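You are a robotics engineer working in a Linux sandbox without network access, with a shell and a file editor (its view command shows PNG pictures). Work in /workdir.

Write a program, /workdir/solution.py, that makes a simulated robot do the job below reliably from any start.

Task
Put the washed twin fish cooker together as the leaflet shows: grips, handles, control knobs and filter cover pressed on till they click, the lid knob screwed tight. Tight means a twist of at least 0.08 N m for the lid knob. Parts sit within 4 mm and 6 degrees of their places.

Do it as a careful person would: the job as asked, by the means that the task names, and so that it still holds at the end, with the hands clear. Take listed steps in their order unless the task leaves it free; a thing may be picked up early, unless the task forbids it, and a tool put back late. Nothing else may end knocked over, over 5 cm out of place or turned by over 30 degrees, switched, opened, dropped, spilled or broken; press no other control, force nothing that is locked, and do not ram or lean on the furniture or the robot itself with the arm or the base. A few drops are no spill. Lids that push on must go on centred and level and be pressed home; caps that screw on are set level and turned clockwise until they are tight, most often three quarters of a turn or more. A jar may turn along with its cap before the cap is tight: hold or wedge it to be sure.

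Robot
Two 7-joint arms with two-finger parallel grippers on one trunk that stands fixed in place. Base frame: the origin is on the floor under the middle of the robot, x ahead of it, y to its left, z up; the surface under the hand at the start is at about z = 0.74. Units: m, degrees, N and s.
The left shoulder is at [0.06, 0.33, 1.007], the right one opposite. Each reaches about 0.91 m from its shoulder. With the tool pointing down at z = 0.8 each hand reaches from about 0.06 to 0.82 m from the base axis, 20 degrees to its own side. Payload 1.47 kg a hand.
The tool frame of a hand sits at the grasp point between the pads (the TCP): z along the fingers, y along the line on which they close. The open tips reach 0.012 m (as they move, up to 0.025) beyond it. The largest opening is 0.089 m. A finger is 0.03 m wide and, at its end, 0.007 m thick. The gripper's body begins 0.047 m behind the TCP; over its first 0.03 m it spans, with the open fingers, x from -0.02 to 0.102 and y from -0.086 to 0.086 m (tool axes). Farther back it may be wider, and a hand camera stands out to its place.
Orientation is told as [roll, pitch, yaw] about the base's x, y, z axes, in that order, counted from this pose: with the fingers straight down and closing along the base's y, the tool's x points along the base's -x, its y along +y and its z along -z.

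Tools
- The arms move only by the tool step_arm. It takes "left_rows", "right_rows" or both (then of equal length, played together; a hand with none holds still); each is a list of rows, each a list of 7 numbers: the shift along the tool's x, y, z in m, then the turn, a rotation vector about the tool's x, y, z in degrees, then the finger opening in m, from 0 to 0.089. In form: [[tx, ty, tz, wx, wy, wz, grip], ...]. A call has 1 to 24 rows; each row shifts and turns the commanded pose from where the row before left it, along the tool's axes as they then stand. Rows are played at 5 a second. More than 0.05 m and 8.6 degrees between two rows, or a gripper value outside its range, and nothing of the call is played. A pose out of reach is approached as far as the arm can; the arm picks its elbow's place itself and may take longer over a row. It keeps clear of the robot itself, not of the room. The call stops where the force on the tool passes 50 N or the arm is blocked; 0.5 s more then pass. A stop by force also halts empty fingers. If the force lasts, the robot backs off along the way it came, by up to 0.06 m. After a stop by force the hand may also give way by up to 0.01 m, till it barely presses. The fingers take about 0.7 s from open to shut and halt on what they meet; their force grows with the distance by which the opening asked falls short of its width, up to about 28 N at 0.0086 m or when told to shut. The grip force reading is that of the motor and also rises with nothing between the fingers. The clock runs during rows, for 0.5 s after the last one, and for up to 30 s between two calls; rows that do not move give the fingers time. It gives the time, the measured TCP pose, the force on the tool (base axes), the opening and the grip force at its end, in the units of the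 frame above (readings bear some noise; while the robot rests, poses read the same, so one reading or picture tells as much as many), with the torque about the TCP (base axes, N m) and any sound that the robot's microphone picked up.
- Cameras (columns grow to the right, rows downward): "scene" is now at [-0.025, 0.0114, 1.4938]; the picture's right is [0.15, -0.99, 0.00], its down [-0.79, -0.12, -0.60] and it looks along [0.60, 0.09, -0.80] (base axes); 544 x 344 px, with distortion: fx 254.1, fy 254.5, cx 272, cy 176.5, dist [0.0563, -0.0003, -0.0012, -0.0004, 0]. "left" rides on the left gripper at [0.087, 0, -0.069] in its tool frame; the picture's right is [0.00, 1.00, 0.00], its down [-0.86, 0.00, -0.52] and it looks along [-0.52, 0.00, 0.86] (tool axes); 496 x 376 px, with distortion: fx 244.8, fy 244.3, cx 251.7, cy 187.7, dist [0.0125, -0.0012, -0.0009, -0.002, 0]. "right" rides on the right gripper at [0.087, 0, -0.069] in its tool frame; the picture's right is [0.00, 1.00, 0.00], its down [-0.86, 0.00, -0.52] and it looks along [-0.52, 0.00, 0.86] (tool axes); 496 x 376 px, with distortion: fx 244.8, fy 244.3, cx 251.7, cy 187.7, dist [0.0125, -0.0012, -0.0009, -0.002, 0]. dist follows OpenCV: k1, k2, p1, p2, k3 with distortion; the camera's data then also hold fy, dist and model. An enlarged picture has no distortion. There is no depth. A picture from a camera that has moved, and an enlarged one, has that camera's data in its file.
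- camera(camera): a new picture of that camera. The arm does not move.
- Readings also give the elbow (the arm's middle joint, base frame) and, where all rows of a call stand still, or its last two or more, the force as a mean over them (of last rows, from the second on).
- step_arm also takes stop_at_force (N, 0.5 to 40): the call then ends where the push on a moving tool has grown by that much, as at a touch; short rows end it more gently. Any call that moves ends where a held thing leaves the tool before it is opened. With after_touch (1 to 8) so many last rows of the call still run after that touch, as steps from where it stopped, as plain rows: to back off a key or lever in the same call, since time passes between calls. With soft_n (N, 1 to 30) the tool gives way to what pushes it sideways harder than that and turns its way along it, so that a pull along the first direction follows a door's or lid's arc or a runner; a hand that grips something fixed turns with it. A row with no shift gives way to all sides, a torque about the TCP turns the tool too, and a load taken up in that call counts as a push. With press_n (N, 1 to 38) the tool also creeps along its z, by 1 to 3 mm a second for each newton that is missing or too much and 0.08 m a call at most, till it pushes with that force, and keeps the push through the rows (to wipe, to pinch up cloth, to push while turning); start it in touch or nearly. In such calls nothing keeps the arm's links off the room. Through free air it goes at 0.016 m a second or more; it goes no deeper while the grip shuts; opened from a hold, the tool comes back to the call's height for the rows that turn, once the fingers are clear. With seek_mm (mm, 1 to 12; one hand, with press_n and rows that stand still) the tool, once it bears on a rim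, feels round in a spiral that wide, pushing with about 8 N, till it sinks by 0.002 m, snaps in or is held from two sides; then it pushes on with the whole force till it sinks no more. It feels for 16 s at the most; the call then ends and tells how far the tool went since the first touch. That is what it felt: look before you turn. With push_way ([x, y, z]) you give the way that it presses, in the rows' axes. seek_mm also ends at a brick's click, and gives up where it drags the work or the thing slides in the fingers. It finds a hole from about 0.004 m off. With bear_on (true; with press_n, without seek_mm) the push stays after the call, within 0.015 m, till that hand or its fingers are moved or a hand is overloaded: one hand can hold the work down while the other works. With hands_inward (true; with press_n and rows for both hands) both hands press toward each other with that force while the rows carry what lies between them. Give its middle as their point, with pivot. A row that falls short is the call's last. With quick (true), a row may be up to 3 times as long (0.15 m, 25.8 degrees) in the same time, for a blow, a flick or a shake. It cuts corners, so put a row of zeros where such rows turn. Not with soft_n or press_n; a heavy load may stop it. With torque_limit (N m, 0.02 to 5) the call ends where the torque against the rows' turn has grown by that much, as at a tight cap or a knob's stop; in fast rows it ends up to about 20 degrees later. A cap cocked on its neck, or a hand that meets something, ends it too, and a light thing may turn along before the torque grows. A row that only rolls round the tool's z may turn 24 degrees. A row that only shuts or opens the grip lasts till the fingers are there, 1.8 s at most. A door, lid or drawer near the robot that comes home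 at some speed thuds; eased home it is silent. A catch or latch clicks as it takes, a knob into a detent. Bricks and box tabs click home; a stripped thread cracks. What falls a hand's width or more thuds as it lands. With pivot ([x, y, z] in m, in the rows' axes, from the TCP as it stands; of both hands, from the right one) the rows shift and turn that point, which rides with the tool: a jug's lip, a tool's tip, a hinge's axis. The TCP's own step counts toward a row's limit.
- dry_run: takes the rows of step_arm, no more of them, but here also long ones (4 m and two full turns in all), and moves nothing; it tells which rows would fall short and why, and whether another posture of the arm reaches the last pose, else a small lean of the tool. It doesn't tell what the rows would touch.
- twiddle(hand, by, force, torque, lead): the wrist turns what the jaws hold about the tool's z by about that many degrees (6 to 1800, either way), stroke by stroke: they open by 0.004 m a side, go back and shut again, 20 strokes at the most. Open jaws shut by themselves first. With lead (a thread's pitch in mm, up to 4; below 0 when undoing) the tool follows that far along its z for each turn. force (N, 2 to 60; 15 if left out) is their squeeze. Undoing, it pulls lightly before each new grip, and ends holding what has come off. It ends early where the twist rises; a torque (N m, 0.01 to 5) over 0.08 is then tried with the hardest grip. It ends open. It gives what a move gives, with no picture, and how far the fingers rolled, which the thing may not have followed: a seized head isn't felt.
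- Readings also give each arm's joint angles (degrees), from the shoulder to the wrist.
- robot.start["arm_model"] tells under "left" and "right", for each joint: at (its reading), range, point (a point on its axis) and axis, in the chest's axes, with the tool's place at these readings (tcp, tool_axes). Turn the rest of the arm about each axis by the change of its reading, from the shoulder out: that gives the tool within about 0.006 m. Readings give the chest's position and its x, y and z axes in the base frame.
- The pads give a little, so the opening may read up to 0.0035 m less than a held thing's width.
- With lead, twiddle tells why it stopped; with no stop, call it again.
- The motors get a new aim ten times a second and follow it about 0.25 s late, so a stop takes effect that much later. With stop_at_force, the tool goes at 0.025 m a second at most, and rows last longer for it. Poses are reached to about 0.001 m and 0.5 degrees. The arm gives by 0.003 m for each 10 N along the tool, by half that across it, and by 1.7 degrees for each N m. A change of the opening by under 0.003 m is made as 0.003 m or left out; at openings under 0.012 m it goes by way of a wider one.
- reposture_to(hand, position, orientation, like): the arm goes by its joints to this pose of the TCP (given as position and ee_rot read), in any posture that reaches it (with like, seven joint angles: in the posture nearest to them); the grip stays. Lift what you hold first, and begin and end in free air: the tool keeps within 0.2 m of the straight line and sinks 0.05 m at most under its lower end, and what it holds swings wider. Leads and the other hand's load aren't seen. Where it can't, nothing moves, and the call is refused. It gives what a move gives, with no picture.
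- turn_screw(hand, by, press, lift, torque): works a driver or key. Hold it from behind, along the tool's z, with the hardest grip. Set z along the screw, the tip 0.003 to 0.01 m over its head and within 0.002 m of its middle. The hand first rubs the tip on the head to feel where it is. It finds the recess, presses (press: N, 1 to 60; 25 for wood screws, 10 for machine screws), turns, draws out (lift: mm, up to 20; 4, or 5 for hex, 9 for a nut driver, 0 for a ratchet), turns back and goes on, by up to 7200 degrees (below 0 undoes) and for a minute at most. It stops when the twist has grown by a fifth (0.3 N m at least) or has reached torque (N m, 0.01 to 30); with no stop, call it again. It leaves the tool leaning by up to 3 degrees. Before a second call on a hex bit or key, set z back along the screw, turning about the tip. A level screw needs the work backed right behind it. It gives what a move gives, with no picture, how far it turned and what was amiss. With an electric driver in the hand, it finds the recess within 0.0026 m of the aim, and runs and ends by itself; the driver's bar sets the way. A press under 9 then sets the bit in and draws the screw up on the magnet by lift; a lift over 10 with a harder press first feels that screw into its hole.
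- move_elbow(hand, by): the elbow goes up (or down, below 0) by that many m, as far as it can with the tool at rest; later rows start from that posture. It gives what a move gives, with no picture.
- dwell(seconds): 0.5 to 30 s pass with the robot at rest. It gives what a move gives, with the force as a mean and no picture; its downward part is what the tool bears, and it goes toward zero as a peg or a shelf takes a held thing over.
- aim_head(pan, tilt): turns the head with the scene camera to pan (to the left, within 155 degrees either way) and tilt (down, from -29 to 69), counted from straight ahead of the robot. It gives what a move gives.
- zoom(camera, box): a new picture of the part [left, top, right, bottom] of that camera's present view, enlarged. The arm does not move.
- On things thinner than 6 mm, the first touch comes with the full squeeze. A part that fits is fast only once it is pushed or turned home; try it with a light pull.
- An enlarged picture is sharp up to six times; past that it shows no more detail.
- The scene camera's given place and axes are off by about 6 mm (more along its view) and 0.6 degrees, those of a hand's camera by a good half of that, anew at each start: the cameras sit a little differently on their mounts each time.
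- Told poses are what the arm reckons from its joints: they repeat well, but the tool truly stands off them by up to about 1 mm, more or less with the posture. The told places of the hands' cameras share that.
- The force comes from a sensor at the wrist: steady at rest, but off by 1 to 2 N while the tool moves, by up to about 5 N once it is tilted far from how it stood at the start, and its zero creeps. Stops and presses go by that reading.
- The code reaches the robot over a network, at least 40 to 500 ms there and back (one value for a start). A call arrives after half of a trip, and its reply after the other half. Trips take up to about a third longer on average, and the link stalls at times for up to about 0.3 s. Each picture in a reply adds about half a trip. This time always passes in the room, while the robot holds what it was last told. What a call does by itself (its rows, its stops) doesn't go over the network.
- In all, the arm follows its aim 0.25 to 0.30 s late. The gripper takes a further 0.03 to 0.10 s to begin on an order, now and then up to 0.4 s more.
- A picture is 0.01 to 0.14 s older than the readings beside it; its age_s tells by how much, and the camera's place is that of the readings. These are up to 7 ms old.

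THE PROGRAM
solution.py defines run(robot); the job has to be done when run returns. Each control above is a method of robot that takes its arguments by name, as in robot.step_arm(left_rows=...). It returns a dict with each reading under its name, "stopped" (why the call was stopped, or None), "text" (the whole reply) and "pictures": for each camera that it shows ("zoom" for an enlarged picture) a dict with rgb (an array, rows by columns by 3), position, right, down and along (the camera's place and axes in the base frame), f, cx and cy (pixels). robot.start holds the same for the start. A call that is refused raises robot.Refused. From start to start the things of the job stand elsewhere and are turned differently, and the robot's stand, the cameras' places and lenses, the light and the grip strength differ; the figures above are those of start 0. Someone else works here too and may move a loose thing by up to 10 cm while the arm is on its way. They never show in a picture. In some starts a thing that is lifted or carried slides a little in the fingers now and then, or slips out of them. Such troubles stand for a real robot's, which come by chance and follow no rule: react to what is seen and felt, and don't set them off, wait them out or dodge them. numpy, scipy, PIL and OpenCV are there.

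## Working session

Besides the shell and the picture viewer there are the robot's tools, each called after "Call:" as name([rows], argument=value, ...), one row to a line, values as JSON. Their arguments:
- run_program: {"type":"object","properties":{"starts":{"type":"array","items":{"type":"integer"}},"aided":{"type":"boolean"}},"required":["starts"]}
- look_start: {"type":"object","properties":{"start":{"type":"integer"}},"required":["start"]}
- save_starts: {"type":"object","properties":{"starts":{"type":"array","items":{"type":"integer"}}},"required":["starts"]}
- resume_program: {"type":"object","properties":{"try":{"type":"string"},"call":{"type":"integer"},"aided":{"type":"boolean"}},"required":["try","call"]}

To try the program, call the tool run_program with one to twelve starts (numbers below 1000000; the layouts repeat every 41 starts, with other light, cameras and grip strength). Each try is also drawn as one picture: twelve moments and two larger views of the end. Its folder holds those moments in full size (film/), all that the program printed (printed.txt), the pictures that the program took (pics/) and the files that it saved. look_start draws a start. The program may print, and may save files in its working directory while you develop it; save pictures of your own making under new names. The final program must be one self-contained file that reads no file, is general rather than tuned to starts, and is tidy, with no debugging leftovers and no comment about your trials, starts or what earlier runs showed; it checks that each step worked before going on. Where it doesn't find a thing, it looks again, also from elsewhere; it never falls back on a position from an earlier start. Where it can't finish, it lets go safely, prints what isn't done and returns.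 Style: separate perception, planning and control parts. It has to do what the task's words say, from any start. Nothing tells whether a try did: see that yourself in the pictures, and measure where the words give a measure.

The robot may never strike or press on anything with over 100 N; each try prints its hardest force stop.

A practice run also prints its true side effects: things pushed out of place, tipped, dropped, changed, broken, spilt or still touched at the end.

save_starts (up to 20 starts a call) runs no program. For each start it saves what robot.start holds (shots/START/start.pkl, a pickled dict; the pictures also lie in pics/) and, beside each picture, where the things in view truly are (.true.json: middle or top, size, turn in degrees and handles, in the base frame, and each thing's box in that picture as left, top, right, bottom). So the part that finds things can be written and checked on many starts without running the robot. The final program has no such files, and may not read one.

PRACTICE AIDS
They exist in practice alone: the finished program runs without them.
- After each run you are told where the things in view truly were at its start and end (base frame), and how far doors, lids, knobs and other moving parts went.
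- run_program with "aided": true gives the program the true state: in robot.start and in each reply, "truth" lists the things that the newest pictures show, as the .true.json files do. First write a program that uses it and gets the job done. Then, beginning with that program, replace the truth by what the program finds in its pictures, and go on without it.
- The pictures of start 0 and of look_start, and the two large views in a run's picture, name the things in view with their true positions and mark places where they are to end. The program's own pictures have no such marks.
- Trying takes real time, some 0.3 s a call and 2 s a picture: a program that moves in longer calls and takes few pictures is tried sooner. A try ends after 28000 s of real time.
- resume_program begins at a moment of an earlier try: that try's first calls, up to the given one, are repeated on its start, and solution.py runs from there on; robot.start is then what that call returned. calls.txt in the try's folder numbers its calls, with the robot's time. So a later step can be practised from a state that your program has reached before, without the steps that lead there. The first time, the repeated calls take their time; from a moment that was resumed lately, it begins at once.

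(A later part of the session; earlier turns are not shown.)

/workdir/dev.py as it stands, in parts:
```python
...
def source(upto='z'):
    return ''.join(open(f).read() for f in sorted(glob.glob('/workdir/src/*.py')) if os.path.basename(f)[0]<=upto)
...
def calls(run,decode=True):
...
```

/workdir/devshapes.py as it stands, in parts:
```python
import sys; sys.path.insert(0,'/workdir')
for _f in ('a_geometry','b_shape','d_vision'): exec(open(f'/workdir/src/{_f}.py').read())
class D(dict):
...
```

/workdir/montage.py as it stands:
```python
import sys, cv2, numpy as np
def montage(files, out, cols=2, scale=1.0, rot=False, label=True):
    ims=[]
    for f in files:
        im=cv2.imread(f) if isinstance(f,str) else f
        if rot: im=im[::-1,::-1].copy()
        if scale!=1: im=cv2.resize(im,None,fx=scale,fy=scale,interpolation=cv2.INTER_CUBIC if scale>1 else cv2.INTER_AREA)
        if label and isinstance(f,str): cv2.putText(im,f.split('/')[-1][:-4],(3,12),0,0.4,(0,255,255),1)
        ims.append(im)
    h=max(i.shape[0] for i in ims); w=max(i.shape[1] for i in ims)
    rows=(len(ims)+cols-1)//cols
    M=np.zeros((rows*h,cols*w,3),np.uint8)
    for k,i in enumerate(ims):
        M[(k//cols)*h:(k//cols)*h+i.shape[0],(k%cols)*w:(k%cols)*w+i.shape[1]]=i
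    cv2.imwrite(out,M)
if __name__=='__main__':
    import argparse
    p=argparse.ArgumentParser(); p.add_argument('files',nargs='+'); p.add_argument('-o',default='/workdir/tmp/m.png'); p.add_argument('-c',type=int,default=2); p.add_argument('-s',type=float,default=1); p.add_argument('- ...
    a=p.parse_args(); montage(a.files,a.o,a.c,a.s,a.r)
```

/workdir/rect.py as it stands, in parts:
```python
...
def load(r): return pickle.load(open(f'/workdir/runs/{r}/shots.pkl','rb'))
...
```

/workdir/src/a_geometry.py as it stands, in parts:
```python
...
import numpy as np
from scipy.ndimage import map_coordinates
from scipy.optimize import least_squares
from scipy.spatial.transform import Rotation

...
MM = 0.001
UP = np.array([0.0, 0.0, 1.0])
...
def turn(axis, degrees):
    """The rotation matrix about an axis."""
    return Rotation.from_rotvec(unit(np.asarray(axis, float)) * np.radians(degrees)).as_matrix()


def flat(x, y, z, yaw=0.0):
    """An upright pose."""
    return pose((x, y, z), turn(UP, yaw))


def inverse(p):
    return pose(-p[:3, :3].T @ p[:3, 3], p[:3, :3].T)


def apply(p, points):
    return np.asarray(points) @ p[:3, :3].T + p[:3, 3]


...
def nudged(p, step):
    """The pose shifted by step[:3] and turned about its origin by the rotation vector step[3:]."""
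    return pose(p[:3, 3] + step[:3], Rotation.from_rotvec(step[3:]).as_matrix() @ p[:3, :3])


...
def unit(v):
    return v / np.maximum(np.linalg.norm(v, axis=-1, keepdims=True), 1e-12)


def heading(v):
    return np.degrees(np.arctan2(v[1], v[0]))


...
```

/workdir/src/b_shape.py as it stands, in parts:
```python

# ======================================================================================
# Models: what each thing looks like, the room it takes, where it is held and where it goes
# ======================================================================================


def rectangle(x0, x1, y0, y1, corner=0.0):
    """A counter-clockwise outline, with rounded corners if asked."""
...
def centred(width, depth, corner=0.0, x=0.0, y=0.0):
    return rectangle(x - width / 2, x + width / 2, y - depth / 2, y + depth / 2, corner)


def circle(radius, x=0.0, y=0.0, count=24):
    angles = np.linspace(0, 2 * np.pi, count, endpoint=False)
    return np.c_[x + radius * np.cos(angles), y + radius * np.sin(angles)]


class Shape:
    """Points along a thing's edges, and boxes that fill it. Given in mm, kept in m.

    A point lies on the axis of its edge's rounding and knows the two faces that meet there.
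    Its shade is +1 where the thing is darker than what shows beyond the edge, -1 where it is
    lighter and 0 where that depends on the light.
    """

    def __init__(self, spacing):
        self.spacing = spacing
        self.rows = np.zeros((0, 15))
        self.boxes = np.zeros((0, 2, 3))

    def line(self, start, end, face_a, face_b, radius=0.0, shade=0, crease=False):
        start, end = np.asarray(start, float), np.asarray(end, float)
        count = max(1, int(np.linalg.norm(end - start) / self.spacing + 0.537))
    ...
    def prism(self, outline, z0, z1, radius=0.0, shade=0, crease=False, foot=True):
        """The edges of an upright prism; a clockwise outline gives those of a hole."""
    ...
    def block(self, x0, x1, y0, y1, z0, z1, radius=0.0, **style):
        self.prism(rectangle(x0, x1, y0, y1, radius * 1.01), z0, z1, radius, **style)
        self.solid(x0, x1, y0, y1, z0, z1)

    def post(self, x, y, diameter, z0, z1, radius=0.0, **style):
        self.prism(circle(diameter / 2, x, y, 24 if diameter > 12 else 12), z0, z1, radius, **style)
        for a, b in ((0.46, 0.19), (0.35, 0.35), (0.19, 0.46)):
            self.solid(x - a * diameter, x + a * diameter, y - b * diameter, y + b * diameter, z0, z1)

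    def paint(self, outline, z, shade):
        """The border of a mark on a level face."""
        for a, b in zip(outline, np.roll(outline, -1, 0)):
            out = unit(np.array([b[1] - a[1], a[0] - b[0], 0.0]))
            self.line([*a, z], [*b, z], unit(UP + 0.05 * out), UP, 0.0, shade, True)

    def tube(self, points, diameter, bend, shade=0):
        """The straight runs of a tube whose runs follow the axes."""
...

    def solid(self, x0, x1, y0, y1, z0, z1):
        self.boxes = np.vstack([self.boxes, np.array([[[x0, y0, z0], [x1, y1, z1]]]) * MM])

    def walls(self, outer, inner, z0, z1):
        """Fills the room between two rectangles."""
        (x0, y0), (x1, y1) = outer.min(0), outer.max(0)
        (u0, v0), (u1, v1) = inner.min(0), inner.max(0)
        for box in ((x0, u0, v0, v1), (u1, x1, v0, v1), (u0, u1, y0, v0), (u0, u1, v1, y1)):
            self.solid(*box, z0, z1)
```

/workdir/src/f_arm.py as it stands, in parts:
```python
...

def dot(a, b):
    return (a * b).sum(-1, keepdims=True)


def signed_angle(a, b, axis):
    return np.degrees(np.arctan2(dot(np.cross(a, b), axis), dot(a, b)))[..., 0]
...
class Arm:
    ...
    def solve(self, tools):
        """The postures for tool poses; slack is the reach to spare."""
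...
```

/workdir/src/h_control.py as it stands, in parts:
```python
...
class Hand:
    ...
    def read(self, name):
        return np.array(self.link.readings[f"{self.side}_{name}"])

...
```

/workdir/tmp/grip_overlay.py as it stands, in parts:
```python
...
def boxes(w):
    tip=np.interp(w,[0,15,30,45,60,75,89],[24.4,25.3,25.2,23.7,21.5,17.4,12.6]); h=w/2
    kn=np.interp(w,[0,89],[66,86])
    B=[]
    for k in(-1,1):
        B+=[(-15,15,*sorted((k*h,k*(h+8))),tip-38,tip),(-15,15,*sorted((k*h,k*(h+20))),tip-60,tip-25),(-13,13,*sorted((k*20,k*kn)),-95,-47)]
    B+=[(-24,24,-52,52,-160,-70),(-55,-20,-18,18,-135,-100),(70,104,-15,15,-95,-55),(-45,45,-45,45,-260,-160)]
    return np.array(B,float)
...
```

```bash
cd /workdir && python - <<'E'
import re
s=open('src/b_shape.py').read()
s=s.replace('''    """Points along a thing's edges, and boxes that fill it. Given in mm, kept in m.
''','''    """Points along a thing's edges, coloured spots, and boxes that fill it. Given in mm, kept in m.
''')
s=s.replace('''        self.boxes = np.zeros((0, 2, 3))

''','''        self.boxes = np.zeros((0, 2, 3))
        self.spots, self.colours = np.zeros((0, 3)), np.zeros(0, int)

''')
s=s.replace('''    def solid(self, x0''','''    def tint(self, colour, xs, ys, z):
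        spots = np.array(list(itertools.product(xs, ys, [z]))) * MM
        self.spots, self.colours = np.vstack([self.spots, spots]), np.r_[self.colours, [colour] * len(spots)]

    def solid(self, x0''')
s=s.replace('''# ======================================================================================


def rectangle''','''# ======================================================================================

DARK, GREY, LIGHT, RED, ORANGE = range(5)


def rectangle''')
s=s.replace('''            self.solid(*box, z0, z1)
''','''            self.solid(*box, z0, z1)


def corners(boxes):
    """The eight corners of each box."""
    return boxes[:, np.array(list(itertools.product((0, 1), repeat=3))), np.arange(3)]
''')
open('src/b_shape.py','w').write(s)
E
cat > src/c_parts.py <<'E'


def housing_shape():
    s = Shape(3)
    outer = centred(237, 198, 12)
    s.prism(outer, 16, 125, 1.5, foot=False)
    s.walls(outer, centred(230, 190), 16, 125)
    s.block(-120.8, 120.8, -101.3, 101.3, 0, 16.5, 2, shade=1)
    s.block(-59.4, 59.4, 99, 155, 3, 94.3, 2, shade=1)
    s.tint(DARK, (-20, 0, 20), (120, 140), 94)
    for side in (-1, 1):
        s.post(side * 40, 131.7, 8, 94.3, 110, foot=False)
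        s.paint(circle(1.8, side * 40, 131.7, 6), 115, 0)
        s.block(*sorted((side * 119, side * 149.8)), -59.5, 19.3, 87.5, 89.5, 0.7)
        for y in (-45.3, 4.7):
            s.post(side * 140, y, 7.1, 89.5, 102, foot=False)
            s.paint(circle(3, side * 140, y, 12), 103, 0)
    holder = rectangle(119.5, 162.3, 44, 95.6, 4)
    s.prism(holder, 62, 80, 1.2, shade=1)
    s.walls(holder, centred(35, 45, 0, 141.5, 70), 62, 80)
    s.solid(120, 162, 44, 96, 62, 64)
    return s


def pot_shape():
    s = Shape(4)
    flange, wall, inner = centred(245.4, 205.5), centred(225, 183.5, 7), centred(217, 177, 5)
    s.prism(flange, 98, 100)
    s.prism(inner[::-1], 0, 100, 0.5, foot=False, crease=True)
    s.prism(wall, 0, 98, 1.5, shade=1)
    s.walls(flange, inner, 98, 100)
    s.walls(wall, inner, 0, 98)
    s.solid(-109, 109, -89, 89, 0, 3)
    s.tint(DARK, (-60, 0, 60), (-40, 40), 3)
    return s


def heater_shape():
    s = Shape(3)
    s.block(-64.6, 64.6, 64.6, 112, 82.4, 128.2, 1.5, shade=1)
    s.solid(-64.6, 64.6, 64.6, 112, 63, 82.4)
    s.tint(DARK, (-58, -12, 12, 58), (72, 104), 128)
    for side in (-1, 1):
        s.post(side * 38, 88.2, 6, 128.2, 138, 0.8, foot=False, crease=True)
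        for angle in range(-30, 211, 30):
            s.paint(rectangle(17, 22.2, -1.2, 1.2) @ turn(UP, angle)[:2, :2].T + (side * 38, 88.2), 128.2, -1)
        bends = [(21, 72, 108.5), (21, 32.4, 108.5), (21, 32.4, 10.2), (21, 2.7, 10.2), (82, 2.7, 10.2),
                 (82, -109, 10.2), (28, -109, 10.2), (28, -37, 10.2), (0, -37, 10.2)]
        s.tube(np.array(bends) * (side, 1, 1), 7.4, 10, 1)
        s.solid(side * 82 - 2, side * 82 + 2, -60, -50, 0, 8)
    return s


def knob_shape(colour):
    s = Shape(2)
    s.post(0, 0, 29.4, 0, 16.8, 1.5)
    s.paint(rectangle(-1.1, 1.1, -12.6, -2.6), 16.8, 1 if colour == LIGHT else 0)
    s.tint(colour, (-7, 7), (-5, 0, 5), 14)
    return s


def guard_shape():
    s = Shape(4)
    s.prism(centred(200, 139.4), 0, 3, 0.5)
    s.solid(-100, 100, -70, 70, 0, 2.5)
    for slot in range(16):
        s.prism(centred(6.5, 132, 0, (slot - 7.5) * 11.8)[::-1], 0, 4, foot=False)
    s.block(-1.7, 1.7, -29.5, 29.5, 3, 59, 0.5, foot=False)
    return s


def basket_shape():
    s = Shape(3)
    rim, inner = centred(90.3, 130.1, 4), centred(86.3, 126.1, 1)
    s.prism(rim, 56, 59, 0.5)
    s.prism(inner[::-1], 56, 59, 0.5)
    s.walls(rim, inner, 0, 59)
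    s.solid(-44, 44, -64, 64, 0, 2)
    s.block(-11.4, 11.4, -101.6, -63.6, 80, 83.4, 0.3)
    s.block(-11.4, 11.4, -66.6, -63.6, 59, 80, 0.3, foot=False)
    s.block(-3.9, 3.9, -94.7, -80.7, 83.4, 93.8, 1, foot=False, crease=True)
    return s


def lid_shape():
    s = Shape(3)
    half = [(35.7, -102.7), (35.7, -69.7), (70.3, -69.7), (70.3, -102.7), (122.7, -102.7), (122.7, 102.7),
            (33.5, 102.7), (33.5, 65.7)]
    s.prism(np.vstack([half, np.array(half)[::-1] * (-1, 1)]), 6.7, 10.5, 0.5)
    s.solid(-122.7, 122.7, -69.7, 65.7, 6.7, 10.5)
    s.solid(-35.7, 35.7, -102.7, -69.7, 6.7, 10.5)
    s.solid(-100, 100, -60, 60, 0, 6.7)
    for side in (-1, 1):
        s.solid(*sorted((side * 70.3, side * 122.7)), -102.7, -69.7, 6.7, 10.5)
        s.solid(*sorted((side * 33.5, side * 122.7)), 65.7, 102.7, 6.7, 10.5)
        frame = [(33, 25), (12.3, 25), (12.3, 22), (30, 22), (30, -22), (12.3, -22), (12.3, -25), (33, -25)]
        s.prism(np.array(frame) * side + (0, 22), 10.5, 28.9, 0.3, shade=1)
        s.solid(*sorted((side * 30, side * 33)), -3, 47, 10.5, 28.9)
        for y in (-3, 44):
            s.solid(*sorted((side * 12.3, side * 33)), y, y + 3, 10.5, 28.9)
    for slot in range(6):
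        s.paint(centred(3.9, 31.8, 0, (slot - 2.5) * 8.4, 22), 10.5, 1)
    s.post(0, -41.8, 5.8, 10.5, 21.7, 0.8, foot=False, crease=True)
    s.tint(GREY, (-90, -55, 55, 90), (-50, 0, 50), 10)
    return s


def cup_shape():
    s = Shape(2)
    outer, inner = centred(32.7, 42.5, 4), centred(27, 36.7, 1.5)
    s.prism(outer, 0, 40, 1.2)
    s.prism(inner[::-1], 0, 40, 1, foot=False)
    s.solid(-16, 16, -21, 21, 0, 39)
    s.tint(ORANGE, (-10, 0, 10), (-15, 0, 15), 32)
    return s


def grip_shape():
    s = Shape(2)
    s.block(-11.5, 11.5, -41.7, 41.7, 0, 14, 0.3, shade=1)
    s.block(-11.5, 11.5, -41.7, 41.7, 14, 23.4, 3, shade=1, foot=False)
    s.tint(DARK, (-5, 5), (-34, -17, 0, 17, 34), 18)
    return s


def handle_shape():
    s = Shape(2)
    s.block(-11.7, 11.7, 30.6, 60.2, 0, 17.7, 1.2, shade=1)
    s.block(-10.8, 10.8, -59, 30.6, 1.2, 16.4, 3)
    s.tint(DARK, (-5, 5), (38, 45, 52), 14)
    s.tint(RED, (-4, 4), (-50, -33, -15, 2, 20), 13)
    return s


def filter_shape(colour):
    s = Shape(2)
    s.block(-28.4, 28.4, -20.3, 20.3, 0, 8.8, 0.8, shade=1 if colour == DARK else 0)
    s.tint(colour, (-22, -8, 8, 22), (-14, 0, 14), 8)
    return s


def cover_shape():
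    s = Shape(2)
    s.block(-36.8, 36.8, -28.8, 28.8, 0, 12, 1, shade=1)
    for slot in range(7):
        s.paint(centred(4.3, 38.3, 0, (slot - 3) * 8.7), 12, -1)
    s.tint(DARK, (-28, -10, 10, 28), (-24, 24), 11)
    return s


def lid_knob_shape():
    s = Shape(1.5)
    s.post(0, 0, 33.4, 15.2, 28.2, 2, shade=1)
    s.post(0, 0, 17.5, 0, 15.2, 0.5, shade=1)
    s.tint(DARK, (-9, 0, 9), (-9, 0, 9), 21.5)
    return s


def slab_shape(width, depth, thickness):
    s = Shape(8)
    s.prism(centred(width, depth), 0, thickness, foot=False)
    s.solid(-width / 2, width / 2, -depth / 2, depth / 2, 0, thickness)
    return s


@dataclass(frozen=True)
class Pinch:
    """Two opposite faces for the pads, in mm. At yaw 0 they face along the thing's y."""
    centre: tuple
    yaw: float
    width: float
    length: float
    height: float


def round_pinches(z, diameter, height):
    return [Pinch((0, 0, z), yaw, diameter, 4, height) for yaw in range(0, 180, 15)]


def box_pinches(z, width, depth, height):
    return [Pinch((0, 0, z), 0, depth, min(width, 30), height), Pinch((0, 0, z), 90, width, min(depth, 30), height)]


@dataclass
class Kind:
    """A sort of thing. The period is the turn after which it is the same again."""
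    name: str
    shape: Shape
    period: float
    pinches: list = ()
    count: int = 1
    rests: tuple = (0,)


TABLE_TOP, MAT_TOP = 0.740, 0.748
ROUND = 1e-6

TABLE = Kind("table", slab_shape(800, 1500, 1), 180)
LEAFLET = Kind("leaflet", slab_shape(420, 297, 2), 360, rests=(65,))
HOUSING = Kind("housing", housing_shape(), 360)
POT = Kind("pot", pot_shape(), 180, [Pinch((0, side * 95.75, 90), 0, 14.5, 30, 20) for side in (-1, 1)])
HEATER = Kind("heater", heater_shape(), 360, [Pinch((0, 88, 113), 0, 48, 30, 30)])
LID = Kind("lid", lid_shape(), 360, [Pinch((0, 22, 20), 90, 66, 30, 18)])
GUARD = Kind("guard", guard_shape(), 180, [Pinch((0, 0, 47), 90, 4, 30, 24)])
BASKET = Kind("basket", basket_shape(), 360, [Pinch((0, -72, 75), 90, 24, 18, 17)], 2)
HANDLE = Kind("handle", handle_shape(), 360,
              [Pinch((0, 45, 9), 90, 24, 30, 18), Pinch((0, 8, 9), 90, 22, 30, 16), Pinch((0, -30, 9), 90, 22, 30, 16)], 2)
GRIP = Kind("side grip", grip_shape(), 180, box_pinches(12, 24, 84, 24), 2)
COVER = Kind("filter cover", cover_shape(), 180, box_pinches(6, 74, 58, 12))
CUP = Kind("drip cup", cup_shape(), 180, box_pinches(31, 33, 43, 18))
GREASE_FILTER = Kind("grease filter", filter_shape(LIGHT), 180, box_pinches(4.5, 57, 41, 9))
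CHARCOAL_FILTER = Kind("charcoal filter", filter_shape(DARK), 180, box_pinches(4.5, 57, 41, 9))
RED_KNOB = Kind("red knob", knob_shape(RED), 360, round_pinches(8.5, 30, 17))
WHITE_KNOB = Kind("white knob", knob_shape(LIGHT), 360, round_pinches(8.5, 30, 17))
LID_KNOB = Kind("lid knob", lid_knob_shape(), ROUND, round_pinches(21.5, 34, 13) + round_pinches(7.5, 18, 15),
                rests=(0, 180, 62))
PARTS = [HOUSING, POT, HEATER, LID, GUARD, BASKET, HANDLE, COVER, GRIP, CUP, CHARCOAL_FILTER, GREASE_FILTER,
         RED_KNOB, WHITE_KNOB, LID_KNOB]
E
python - <<'E'
import sys; sys.path.insert(0,'/workdir')
import montage
montage.montage([f'/workdir/shots/{i}/pics/000_scene.png' for i in (1,3,6,9,14,17)],'/workdir/tmp/m.png',3,1.0)
E
```

```text
(no output)
```

View /workdir/tmp/m.png

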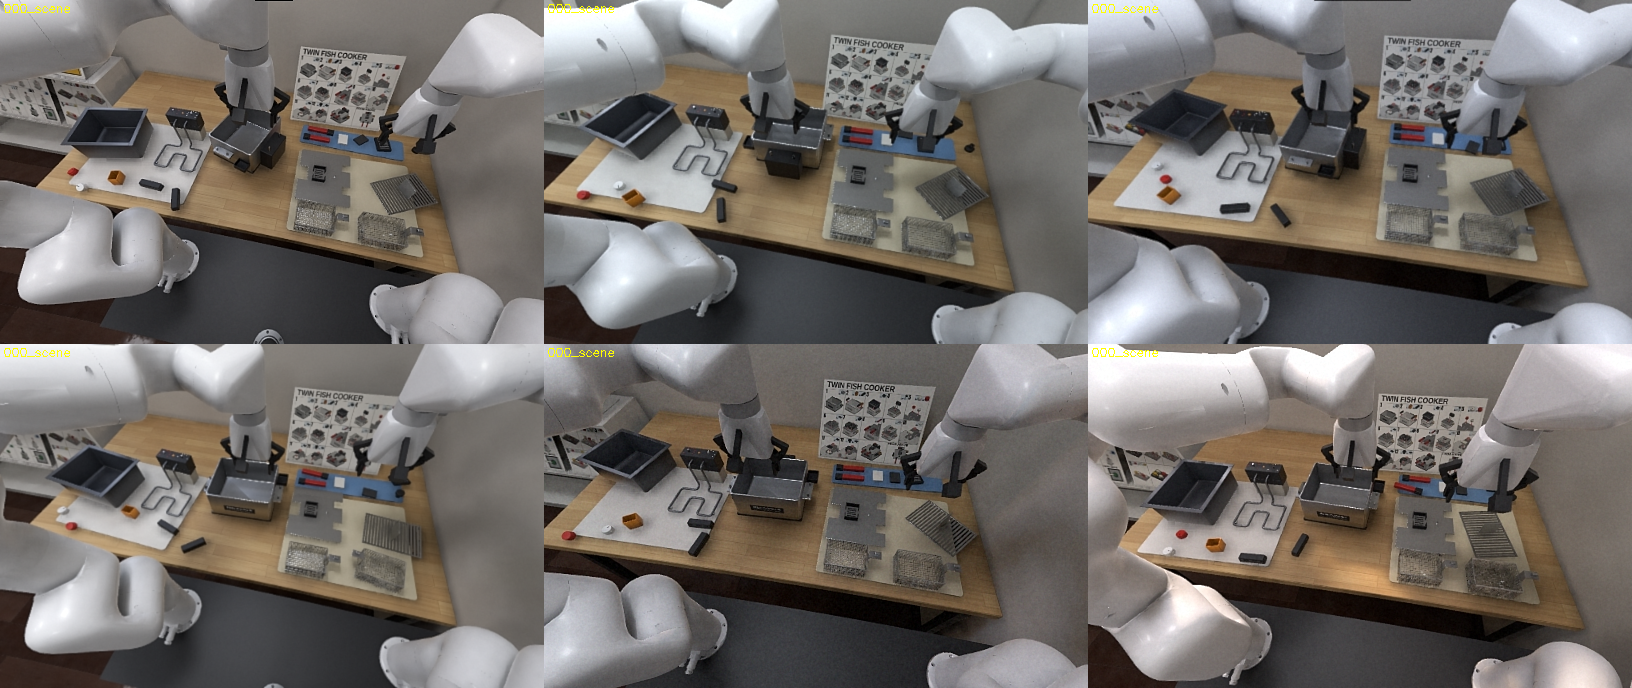

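```bash
cd /workdir && mkdir -p old && cp src/d_vision.py src/b_shape.py src/h_control.py src/f_arm.py old/ && sed -i "s#open(f'/workdir/src/{_f}.py')#open(f'/workdir/src/{_f}.py' if _f[0]=='a' else f'/workdir/old/{_f}.py')#" devshapes.py && cat >> src/c_parts.py <<'E'


DOWN = pose(rotation=np.diag([-1.0, 1.0, -1.0]))
WIDEST = 0.089


def tip_reach(opening):
    """How far the fingertips stand beyond the TCP."""
    return np.interp(opening / MM, (0, 15, 30, 45, 60, 75, 89), (24.4, 25.3, 25.2, 23.7, 21.5, 17.4, 12.6)) * MM


def gripper_boxes(opening):
    """The gripper in the tool's frame. The first two boxes are the pads."""
    tip, half = tip_reach(opening) / MM, opening / 2 / MM
    pairs = [(15, half, half + 7.5, tip - 40, tip), (9, half + 7, half + 12, tip - 40, tip - 8),
             (14, half, half + 22, tip - 62, tip - 33), (9, 40, 58 + 0.63 * half, -92, -42)]
    boxes = [(-x, x, *sorted((side * y0, side * y1)), z0, z1) for x, y0, y1, z0, z1 in pairs for side in (-1, 1)]
    boxes += [(-24, 24, -52, 52, -150, -47), (-53, -24, -20, 20, -122, -82), (24, 72, -8, 8, -125, -75),
              (68, 104, -15, 15, -98, -55), (-48, 48, -48, 48, -260, -150)]
    return np.reshape(boxes, (-1, 3, 2)).transpose(0, 2, 1) * MM


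class Thing:
    """One thing in the room. It moves along with its base, which is another thing, a hand or None."""

    def __init__(self, kind, place):
        self.kind, self.base, self.offset = kind, None, place

    @property
    def pose(self):
        return self.offset if self.base is None else self.base.pose @ self.offset

    @pose.setter
    def pose(self, place):
        self.offset = place if self.base is None else inverse(self.base.pose) @ place

    @property
    def boxes(self):
        return self.kind.shape.boxes

    @property
    def corners(self):
        return apply(self.pose, corners(self.boxes).reshape(-1, 3))

    @property
    def middle(self):
        points = self.corners
        return (points.min(0) + points.max(0)) / 2

    @property
    def root(self):
        return self.base.root if isinstance(self.base, Thing) else self

    def attach(self, base):
        place, self.base = self.pose, base
        self.pose = place

    def rides_on(self, other):
        return self is other or isinstance(self.base, Thing) and self.base.rides_on(other)
E
cat > src/d_vision.py <<'E'


# ======================================================================================
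# Perception: finding the things in pictures and measuring their poses
# ======================================================================================


def camera_pose(picture):
    axes = Rotation.from_matrix(np.array([picture["right"], picture["down"], picture["along"]]).T)
    return pose(picture["position"], axes.as_matrix())


class Camera:
    """A camera on its carrier. Its mount starts as told and is then calibrated."""

    def __init__(self, picture, carrier):
        self.mount = inverse(carrier) @ camera_pose(picture)
        self.f = picture["f"]
        self.size = np.array(picture["rgb"].shape[1::-1])
        self.centre = np.array([picture["cx"], picture["cy"]])

    def project(self, points, carrier):
        local = apply(inverse(carrier @ self.mount), points)
        return self.centre + self.f * local[:, :2] / np.maximum(local[:, 2:], 1e-3)

    def box_around(self, points, carrier):
        """The part of the picture to enlarge for these points; None if that would gain little."""
        pixels = self.project(points, carrier)
        low, high = pixels.min(0), pixels.max(0)
        share = max(((high - low + 40) / self.size).max(), 0.25)
        if share > 0.8:
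            return None
        corner = np.clip((low + high - share * self.size) / 2, 0, (1 - share) * self.size)
        return np.r_[corner, corner + share * self.size].round().astype(int).tolist()


class View:
    """A picture as a pinhole camera, with the (boxes, pose) of what was in its way."""

    def __init__(self, picture, camera, carrier, blockers=()):
        self.camera, self.carrier, self.blockers = camera, carrier, list(blockers)
        rgb = np.ascontiguousarray(picture["rgb"])
        self.f = picture["f"]
        self.centre = np.array([picture["cx"], picture["cy"]]) - 0.5
        self.size = np.array(rgb.shape[1::-1])
        self.pinhole = np.array([[self.f, 0, self.centre[0]], [0, self.f, self.centre[1]], [0, 0, 1]])
        if "dist" in picture:
            lens = self.pinhole.copy()
            lens[1, 1] = picture.get("fy", self.f)
            maps = cv2.initUndistortRectifyMap(lens, np.array(picture["dist"], float), None, self.pinhole,
                                               rgb.shape[1::-1], cv2.CV_32FC1)
            rgb = cv2.remap(rgb, *maps, cv2.INTER_CUBIC, borderMode=cv2.BORDER_REPLICATE)
        self.rgb = rgb
        self.smooth = cv2.GaussianBlur(np.sqrt(rgb.astype(np.float32) + 8) * 16, (0, 0), 0.8)
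        self.white = np.percentile(rgb.mean(2), 85)
        self.place()

    def place(self, error=np.zeros(6)):
        self.pose = nudged(self.carrier @ self.camera.mount, error)
        self.eye = self.pose[:3, 3]

    def project(self, points):
        """Pixels and depths of points."""
        local = (np.asarray(points) - self.eye) @ self.pose[:3, :3]
        depth = np.maximum(local[..., 2:], 1e-3)
        return self.centre + self.f * local[..., :2] / depth, depth[..., 0]

    def inside(self, pixels, margin=3):
        return ((pixels >= margin) & (pixels <= self.size - 1 - margin)).all(-1)

    def shows(self, points, others=()):
        """Which points are in the picture and behind nothing."""
        pixels, depths = self.project(points)
        result = self.inside(pixels) & (depths > 0.02)
        for boxes, place in self.blockers + [(thing.boxes, thing.pose) for thing in others]:
            back = inverse(place)
            result[result] = ~hidden(apply(back, points[result]), apply(back, self.eye), boxes)
        return result

    def sample(self, image, pixels):
        pixels = pixels.astype(np.float32)
        return cv2.remap(image, pixels[..., 0], pixels[..., 1], cv2.INTER_LINEAR, borderMode=cv2.BORDER_REPLICATE)

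    def gradient(self, pixels, normals):
        """How a shift in the room moves a point at unit depth along a direction of the picture."""
        slant = -((pixels - self.centre) * normals).sum(-1, keepdims=True)
        return np.concatenate([self.f * normals, slant], -1) @ self.pose[:3, :3].T


def hidden(points, eye, boxes, shrink=0.0):
    """Which points lie behind one of the boxes."""
    if not len(points):
        return np.zeros(0, bool)
    low, high = np.minimum(points.min(0), eye), np.maximum(points.max(0), eye)
    boxes = boxes[((boxes[:, 1] > low) & (boxes[:, 0] < high)).all(1)]
    inset = np.minimum(shrink, 0.4 * (boxes[:, 1] - boxes[:, 0]))
    slope = 1 / ((eye - points) + 1e-12)[:, None]
    a = (boxes[:, 0] + inset - points[:, None]) * slope
    b = (boxes[:, 1] - inset - points[:, None]) * slope
    enter, leave = np.minimum(a, b).max(2), np.maximum(a, b).min(2)
    return ((enter < leave) & (leave > 0) & (enter < 1)).any(1)


def ramp(values, zero, one):
    return np.clip((values - zero) / (one - zero), 0, 1)


def colour_classes(rgb, white):
    """How well colours fit DARK, GREY, LIGHT, RED and ORANGE, each from 0 to 1."""
    rgb = rgb.astype(np.float32) + 10
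    light = rgb.mean(-1) / (white + 10)
    green, blue = rgb[..., 1] / rgb[..., 0], rgb[..., 2] / rgb[..., 0]
    plain = ramp(rgb.min(-1) / rgb.max(-1), 0.55, 0.75)
    return np.stack([ramp(light, 0.65, 0.45) * ramp(green, 0.5, 0.7),
                     ramp(light, 0.25, 0.4) * plain,
                     ramp(light, 0.65, 0.9) * plain,
                     ramp(green, 0.62, 0.48) * ramp(blue / green, 0.6, 0.75),
                     ramp(blue, 0.45, 0.32) * ramp(blue / green, 0.75, 0.6)], -1).astype(np.float32)


def showing_edges(shape, eye):
    """The edge points that show from an eye in the shape's frame: rows, places, outward directions, shades."""
    to_eye = unit(eye - shape.rows[:, :3])
    along, a, b = ((shape.rows[:, i:i + 3] * to_eye).sum(1) for i in (3, 6, 9))
    shown = ((a > 0) != (b > 0)) | ((shape.rows[:, 14] > 0) & (np.minimum(a, b) > 0.15))
    shown &= np.abs(along) < 0.97
    rows, inner = shape.rows[shown], (np.minimum(a, b) > 0)[shown, None]
    face_a, face_b = rows[:, 6:9], rows[:, 9:12]
    across = unit(np.cross(rows[:, 3:6], to_eye[shown]))
    across *= np.sign(dot(across, face_a + np.where(inner, -face_b, face_b)))
    points = rows[:, :3] + rows[:, 12:13] * np.where(inner, unit(face_a + face_b), across)
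    shades = np.where((inner & (dot(face_a, face_b) < 0.9))[:, 0], 0, rows[:, 13])
    keep = ~hidden(points + 0.4 * MM * across, eye, shape.boxes, 0.3 * MM)
    return rows[keep], points[keep], across[keep], shades[keep]


class Edges:
    """The edge points of a thing that a view should show."""

    def __init__(self, thing, view, others):
        self.thing, self.view, place = thing, view, thing.pose
        rows, points, across, shades = showing_edges(thing.kind.shape, apply(inverse(place), view.eye))
        keep = view.shows(apply(place, points), [other for other in others if other is not thing])
        self.local, self.along, self.across, self.shades = points[keep], rows[keep, 3:6], across[keep], shades[keep]

    def measure(self, reach):
        """Looks across each point for the picture's edge, within the reach.

        Returns the points, their gradients, the edges' offsets and how much each is to be trusted.
        """
        view, place = self.view, self.thing.pose
        points = apply(place, self.local)
        pixels, depths = view.project(points)
        along, outward = (view.project(apply(place, self.local + 1e-4 * way))[0] - pixels
                          for way in (self.along, self.across))
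        along = unit(along)
        normals = along[:, ::-1] * (1, -1)
        normals *= np.sign(dot(normals, outward))
        scale = view.f / depths
        reaches = np.clip(reach * scale, 1.6, 40)[:, None]
        steps = np.arange(-np.ceil(reaches.max()) - 2, np.ceil(reaches.max()) + 3)
        line = pixels[:, None] + steps[:, None] * normals[:, None]
        profile = sum(view.sample(view.smooth, line + k * along[:, None]) for k in (-1.5, 0, 1.5)) / 3
        slope = (profile[:, 2:] - profile[:, :-2]) / 2
        strength = np.sqrt((slope ** 2).mean(2))
        strength *= np.where(slope.mean(2) * self.shades[:, None] < -0.3 * strength, 0.2, 1.0)
        left, middle, right, steps = strength[:, :-2], strength[:, 1:-1], strength[:, 2:], steps[2:-2]
        near = steps / reaches
        merit = np.sqrt(middle) * np.exp(-0.7 * near ** 2) * ((middle >= left) & (middle > right) & (np.abs(near) <= 1))
        best = (np.arange(len(merit)), merit.argmax(1))
        bend = np.minimum(left[best] - 2 * middle[best] + right[best], -1e-6)
        offsets = steps[best[1]] + np.clip((left[best] - right[best]) / (2 * bend), -0.5, 0.5)
        trust = (merit[best] > 0) * ramp(middle[best], 0.8, 3.5) * ramp((offsets / reaches[:, 0]) ** 2, 1, 0) ** 2
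        noise = 3 * np.hypot(0.5, 0.3 * MM * scale)
        return points, view.gradient(pixels, normals) / (depths * noise)[:, None], offsets / noise, trust


def doubt(across, up, tilt, spin):
    """How far a pose may be off: sideways and up in mm, in tilt and spin in degrees. As an information matrix."""
    return np.diag(np.r_[np.array([across, across, up]) * MM, np.radians([tilt, tilt, spin])] ** -2.0)


WIDE, NARROW = (6, 5, 4, 3, 2, 1.5, 1, 1), (2.5, 2, 1.5, 1, 1)


def fit(doubts, views, things, reaches, cameras=()):
    """Moves the things that are the keys of doubts, each with its riders, till their edges meet those in the views.

    The mounts of the cameras that are given are fitted too. Returns the share of each thing's edges that was found.
    """
    unknowns = [*doubts, *cameras, *views]
    columns = {item: np.arange(6 * i, 6 * i + 6) for i, item in enumerate(unknowns)}
    prior = block_diag(*doubts.values(), *[doubt(4, 4, 0.5, 0.5)] * len(cameras), *[doubt(0.4, 0.4, 0.07, 0.07)] * len(views))
    starts = {thing: thing.pose for thing in doubts} | {camera: camera.mount for camera in cameras}
    state = np.zeros(len(prior))
    for number, reach in enumerate(reaches):
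        if number % 3 == 0:
            sights = [(thing, Edges(rider, view, things)) for thing in doubts for view in views
                      for rider in {thing, *things} if rider.rides_on(thing)]
            sights = [(thing, edges) for thing, edges in sights if len(edges.local) > 3]
        matrix, vector, found = prior.copy(), -prior @ state, {thing: [np.zeros(4)] for thing in doubts}
        for thing, edges in sights:
            view = edges.view
            points, gradients, offsets, trust = edges.measure(reach * MM)
            by_view = -np.c_[gradients, np.cross(points - view.eye, gradients)]
            blocks = {thing: np.c_[gradients, np.cross(points - thing.pose[:3, 3], gradients)], view: by_view}
            if view.camera in cameras:
                blocks[view.camera] = (by_view.reshape(-1, 3) @ view.carrier[:3, :3]).reshape(-1, 6)
            jacobian, index = np.hstack(list(blocks.values())), np.concatenate([columns[item] for item in blocks])
            matrix[np.ix_(index, index)] += jacobian.T @ (jacobian * trust[:, None])
            vector[index] += jacobian.T @ (offsets * trust)
            found[thing].append(trust)
        state += np.linalg.solve(matrix, vector)
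        for thing in doubts:
            thing.pose = nudged(starts[thing], state[columns[thing]])
        for camera in cameras:
            camera.mount = nudged(starts[camera], state[columns[camera]])
        for view in views:
            view.place(state[columns[view]])
    for view in views:
        view.place()
    return {thing: np.concatenate(trusts).mean() for thing, trusts in found.items()}


def colour_match(thing, views, things):
    """How well the thing's spots show their colours, from 0 to 1."""
    shape, matches = thing.kind.shape, [np.full(1, 0.5)]
    if not len(shape.spots):
        return 1.0
    points = apply(thing.pose, shape.spots)
    for view in views:
        classes = colour_classes(view.sample(view.rgb, view.project(points)[0][None])[0], view.white)
        shown = view.shows(points, [other for other in things if other is not thing])
        matches.append(classes[shown, shape.colours[shown]])
    return np.concatenate(matches).mean()
E
python - <<'E'
s=open('/workdir/src/a_geometry.py').read()
s=s.replace("from scipy.ndimage import map_coordinates\nfrom scipy.optimize import least_squares\n","from scipy import fft\nfrom scipy.linalg import block_diag\n")
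s=s.replace('''def heading(v):''','''def dot(a, b):
    return (a * b).sum(-1, keepdims=True)


def heading(v):''')
open('/workdir/src/a_geometry.py','w').write(s)
s=open('/workdir/src/f_arm.py').read()
s=s.replace('''def dot(a, b):
    return (a * b).sum(-1, keepdims=True)


''','')
open('/workdir/src/f_arm.py','w').write(s)
E
cat > src/e_search.py <<'E'


class Chart:
    """Views laid onto level planes over a patch of the room and averaged, for matching outlines seen from above."""

    def __init__(self, views, low, high, cell):
        self.views, self.low, self.cell = views, np.array(low, float), cell
        self.shape = tuple(fft.next_fast_len(int(n)) for n in (np.array(high) - low) / cell)
        self.features = [self._features(view) for view in views]
        self.spectra = {}

    def _features(self, view):
        """For each pixel the doubled heading of its edge and its colour classes, times its weight, and the weight."""
        cell = self.cell * view.f / (view.eye[2] - MAT_TOP)
        image = cv2.GaussianBlur(view.smooth, (0, 0), max(0.3 * cell - 0.5, 0.1))
        slopes = np.stack([cv2.Sobel(image, -1, *order) for order in ((1, 0), (0, 1))], -1) / 8
        energy = (slopes ** 2).sum(-1)
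        level = unit(view.gradient(np.indices(view.size).T[:, :, None], slopes)[..., :2]) @ (1, 1j)
        edges = (level ** 2 * energy).mean(2) / (energy.mean(2) + max(0.7, 4 * np.median(energy)))
        weight = np.zeros(view.size[::-1], np.float32)
        weight[3:-3, 3:-3] = 1
        for boxes, place in view.blockers:
            for pixels, depths in zip(*view.project(apply(place, corners(boxes)))):
                if depths.min() > 0.01:
                    cv2.fillConvexPoly(weight, cv2.convexHull(pixels.astype(np.int32)), 0)
        rays = unit(np.dstack([np.indices(view.size).T - view.centre, np.full_like(weight, view.f)]))
        weight = cv2.erode(weight, np.ones((7, 7))) * np.maximum(-rays @ view.pose[2, :3], 0) ** 3
        layers = np.dstack([2.5 * edges.real, 2.5 * edges.imag, colour_classes(view.rgb, view.white), np.ones_like(weight)])
        return cv2.GaussianBlur((layers * weight[..., None]).astype(np.float32), (0, 0), 0.8 * cell)

    def level(self, z):
        """The mean features on the plane at that height: edges first, then the colour classes."""
        total = 0
        for view, features in zip(self.views, self.features):
            to_room = np.array([[0, self.cell, self.low[0]], [self.cell, 0, self.low[1]], [0, 0, z]])
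            to_room[:, 2] -= view.eye
            warp = view.pinhole @ view.pose[:3, :3].T @ to_room
            total = total + cv2.warpPerspective(features, warp, self.shape[::-1], flags=cv2.INTER_LINEAR | cv2.WARP_INVERSE_MAP)
        mean = total[..., :-1] / (total[..., -1:] + 0.1)
        return [mean[..., 0] + 1j * mean[..., 1], *mean[..., 2:].transpose(2, 0, 1)]

    def matches(self, kind, rest, count, yaws=None):
        """The likeliest poses of a kind of thing that lies in a given way."""
        points, weights, layers = template(kind.shape, rest)
        heights = np.round((points[:, 2] + MAT_TOP) / (4 * self.cell)) * 4 * self.cell
        radius = np.linalg.norm(points[:, :2], axis=1).max()
        if yaws is None:
            period = kind.period if abs(rest[2, 2]) > 0.99 else 360
            yaws = np.arange(0, period, min(np.degrees(1.7 * self.cell / radius), 12))
        best, best_yaw = np.full(self.shape, -np.inf), np.zeros(self.shape)
        for yaw in yaws:
            spin = np.exp(1j * np.radians(yaw))
            cells = points[:, :2] @ (1, 1j) * spin / self.cell
            cells = np.round([cells.real, cells.imag]).astype(int) % np.array(self.shape)[:, None]
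            spectrum = 0
            for z, layer in set(zip(heights, layers)):
                chosen = (heights == z) & (layers == layer)
                stamp = np.zeros(self.shape, np.complex64)
                np.add.at(stamp, tuple(cells[:, chosen]), weights[chosen] * (1 if layer else spin ** 2))
                if (z, layer) not in self.spectra:
                    self.spectra[z, layer] = fft.fft2(self.level(z)[layer])
                spectrum = spectrum + self.spectra[z, layer] * fft.fft2(stamp).conj()
            score = fft.ifft2(spectrum).real
            best_yaw[score > best], best = yaw, np.maximum(best, score)
        peaks = np.argwhere(best == cv2.dilate(best, np.ones((7, 7))))
        peaks = peaks[np.argsort(-best[tuple(peaks.T)])[:count]]
        return [flat(*(self.low + peak * self.cell), MAT_TOP, best_yaw[tuple(peak)]) @ rest for peak in peaks]


def resting(kind, angle):
    """The pose of a thing that lies turned about its x axis, with its lowest point at height 0."""
    rotation = turn((1, 0, 0), angle)
    return pose(-UP * (corners(kind.shape.boxes) @ rotation[2]).min(), rotation)


def template(shape, rest):
    """The edge points and spots that show from above, their weights and their layers in a chart."""
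    points, weights = [], []
    for eye in itertools.product((-0.08, 0.08), (-0.08, 0.08), (0.6,)):
        rows, local = showing_edges(shape, apply(inverse(rest), eye))[:2]
        points.append(apply(rest, local))
        weights.append(-((rows[:, 3:6] @ rest[:2, :3].T @ (1, 1j)) ** 2))
    points, weights = np.vstack(points), np.concatenate(weights)
    bands = np.round(points[:, 2] / 0.015).astype(int)
    keep = np.bincount(bands - bands.min(), np.abs(weights))[bands - bands.min()] > 0.04 * np.abs(weights).sum()
    points, weights = points[keep], weights[keep] / np.abs(weights[keep]).sum()
    spots = np.full(len(shape.spots), 0.5 / max(len(shape.spots), 1))
    return (np.vstack([points, apply(rest, shape.spots)]), np.r_[weights, spots],
            np.r_[np.zeros(len(points), int), 1 + shape.colours])
E
cat > tmp/load.py <<'E'
import sys,time,json,glob; sys.path.insert(0,'/workdir')
import dev, montage
exec(dev.source('e'))
def tool_of(st,h): return pose(st[h+'_position'],Rotation.from_euler('xyz',st[h+'_ee_rot'],degrees=True).as_matrix())@DOWN
NAMES={'fish cooker housing':(HOUSING,(-6.5,-27)),'enamel oil pot':POT,'heater unit':HEATER,'element guard':GUARD,'small fry basket':(BASKET,(0,18)),'drip cup':CUP,'fish cooker lid':LID,'grease filter':GREASE_FILTER,'charcoal filter':CHARCOAL_FILTER,'red heat knob':RED_KNOB,'white timer knob':WHITE_KNOB,'basket handle':HANDLE,'side grip':GRIP,'filter cover':COVER,'lid knob':LID_KNOB}
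def truth(n):
    out=[]
    for f in sorted(glob.glob(f'/workdir/shots/{n%41}/pics/*.true.json')):
        for t in json.load(open(f))['things']:
            if t['name'] in NAMES and not any(o[2]['centre']==t['centre'] for o in out):
                k=NAMES[t['name']]; k,d=k if isinstance(k,tuple) else (k,(0,0))
                out.append((k,flat(*t['centre'][:2],t['foot_top_z'][0],t['yaw'])@pose((d[0]*MM,d[1]*MM,0)),t))
    return out
def survey_views(run):
    C=dev.calls(run); st=C[0][2]; P=st['pictures']
    cams={h:Camera(P[h],tool_of(st,h)) for h in('left','right')}; cams['scene']=Camera(P['scene'],np.eye(4))
    V=[]
    for n,k,r in C:
        if 'left_position' in r: st=r
        if n in('camera','zoom'):
            h=k['camera']; p=list(r['pictures'].values())[0]
            if h=='scene': continue
            T=tool_of(st,h); v=View(p,cams[h],T,[(gripper_boxes(st[h+'_gripper_width'])[:9],T)]); v.tag=(h,n); V.append(v)
    return V,View(P['scene'],cams['scene'],np.eye(4)),cams
def overlay(view,things,scale=1,gamma=0.7,reach=1.0):
    im=((view.rgb[...,::-1]/255.)**gamma*255).astype('u1')
    if scale!=1: im=cv2.resize(im,None,fx=scale,fy=scale,interpolation=cv2.INTER_CUBIC)
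    for t in things:
        e=Edges(t,view,things)
        if len(e.local)<1: continue
        pts,g,o,tr=e.measure(reach*MM)
        for p,k in zip(view.project(pts)[0],tr):
            q=(p+0.5)*scale-0.5; cv2.circle(im,(int(q[0]*8),int(q[1]*8)),5,(0,255,0) if k>0.3 else (0,0,255),-1,cv2.LINE_AA,3)
    return im
E
cat > tmp/t1.py <<'E'
exec(open('/workdir/tmp/load.py').read())
import collections
S=collections.defaultdict(list)
for n in list(range(10))+[12]:
    V,sc,cams=survey_views(f'020_start{n}' if n<10 else '019_start12')
    T=[Thing(k,p) for k,p,t in truth(n) if t['tilt']<3]
    for v in V[:12]:
        if v.tag[1]!='camera': continue
        for t in T:
            sh=t.kind.shape
            if not len(sh.spots): continue
            P=apply(t.pose,sh.spots); ok=v.shows(P,[o for o in T if o is not t]); rgb=v.sample(v.rgb,v.project(P)[0][None])[0].astype(float)+10
            for c in set(sh.colours):
                m=ok&(sh.colours==c)
                if m.sum()>2:
                    q=np.median(rgb[m],0); S[t.kind.name,c].append([q.mean()/(v.white+10),q[1]/q[0],q[2]/q[0],q[2]/q[1],q.min()/q.max(),v.white])
for k,a in S.items():
    a=np.array(a); print(k[0],k[1],len(a),' | '.join(' '.join('%.2f'%x for x in np.percentile(a[:,i],[2,50,98])) for i in range(6)))
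E
python tmp/t1.py
```

```text
pot 0 29 0.29 0.46 0.61 | 0.95 1.01 1.10 | 0.99 1.10 1.24 | 1.04 1.07 1.13 | 0.81 0.91 0.96 | 126.07 161.33 218.93
heater 0 27 0.29 0.36 0.69 | 0.86 0.99 1.07 | 0.77 1.02 1.17 | 0.90 1.03 1.10 | 0.76 0.95 0.99 | 125.47 161.33 219.20
drip cup 4 28 0.29 0.42 0.69 | 0.55 0.62 0.78 | 0.15 0.30 0.50 | 0.26 0.50 0.73 | 0.15 0.30 0.50 | 138.07 161.67 203.73
white knob 2 24 1.11 1.31 1.60 | 0.93 0.99 1.07 | 0.91 1.00 1.10 | 0.97 1.01 1.05 | 0.89 0.97 1.00 | 145.27 164.83 204.27
side grip 0 44 0.31 0.39 0.46 | 0.91 1.00 1.08 | 0.91 1.03 1.15 | 0.99 1.04 1.07 | 0.87 0.94 0.98 | 141.27 168.67 216.93
housing 0 14 0.27 0.35 0.59 | 0.97 1.01 1.04 | 0.99 1.07 1.11 | 1.01 1.05 1.07 | 0.90 0.93 0.97 | 134.22 157.00 210.79
lid 1 34 0.70 1.27 1.58 | 0.97 1.01 1.04 | 0.97 1.05 1.11 | 0.98 1.04 1.07 | 0.90 0.95 0.99 | 126.03 152.83 177.79
grease filter 2 33 0.94 1.17 1.28 | 0.97 1.00 1.02 | 0.92 0.99 1.05 | 0.94 1.00 1.02 | 0.92 0.99 0.99 | 125.88 153.33 177.84
charcoal filter 0 33 0.23 0.34 0.38 | 0.96 1.02 1.04 | 0.96 1.05 1.12 | 0.97 1.05 1.09 | 0.89 0.95 0.98 | 125.88 152.33 177.84
handle 0 63 0.28 0.36 0.52 | 0.93 1.00 1.06 | 0.95 1.05 1.15 | 0.96 1.06 1.14 | 0.87 0.94 0.98 | 122.78 153.33 178.77
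handle 3 63 0.47 0.56 0.61 | 0.35 0.41 0.47 | 0.34 0.40 0.47 | 0.93 1.00 1.06 | 0.34 0.40 0.47 | 122.78 153.33 178.77
red knob 3 18 0.52 0.72 0.88 | 0.33 0.42 0.50 | 0.32 0.41 0.47 | 0.93 0.97 1.02 | 0.32 0.41 0.47 | 144.82 168.67 220.40
filter cover 0 3 0.22 0.42 0.47 | 1.00 1.09 1.14 | 1.06 1.13 1.15 | 1.01 1.03 1.05 | 0.87 0.89 0.95 | 140.16 144.00 168.00
```

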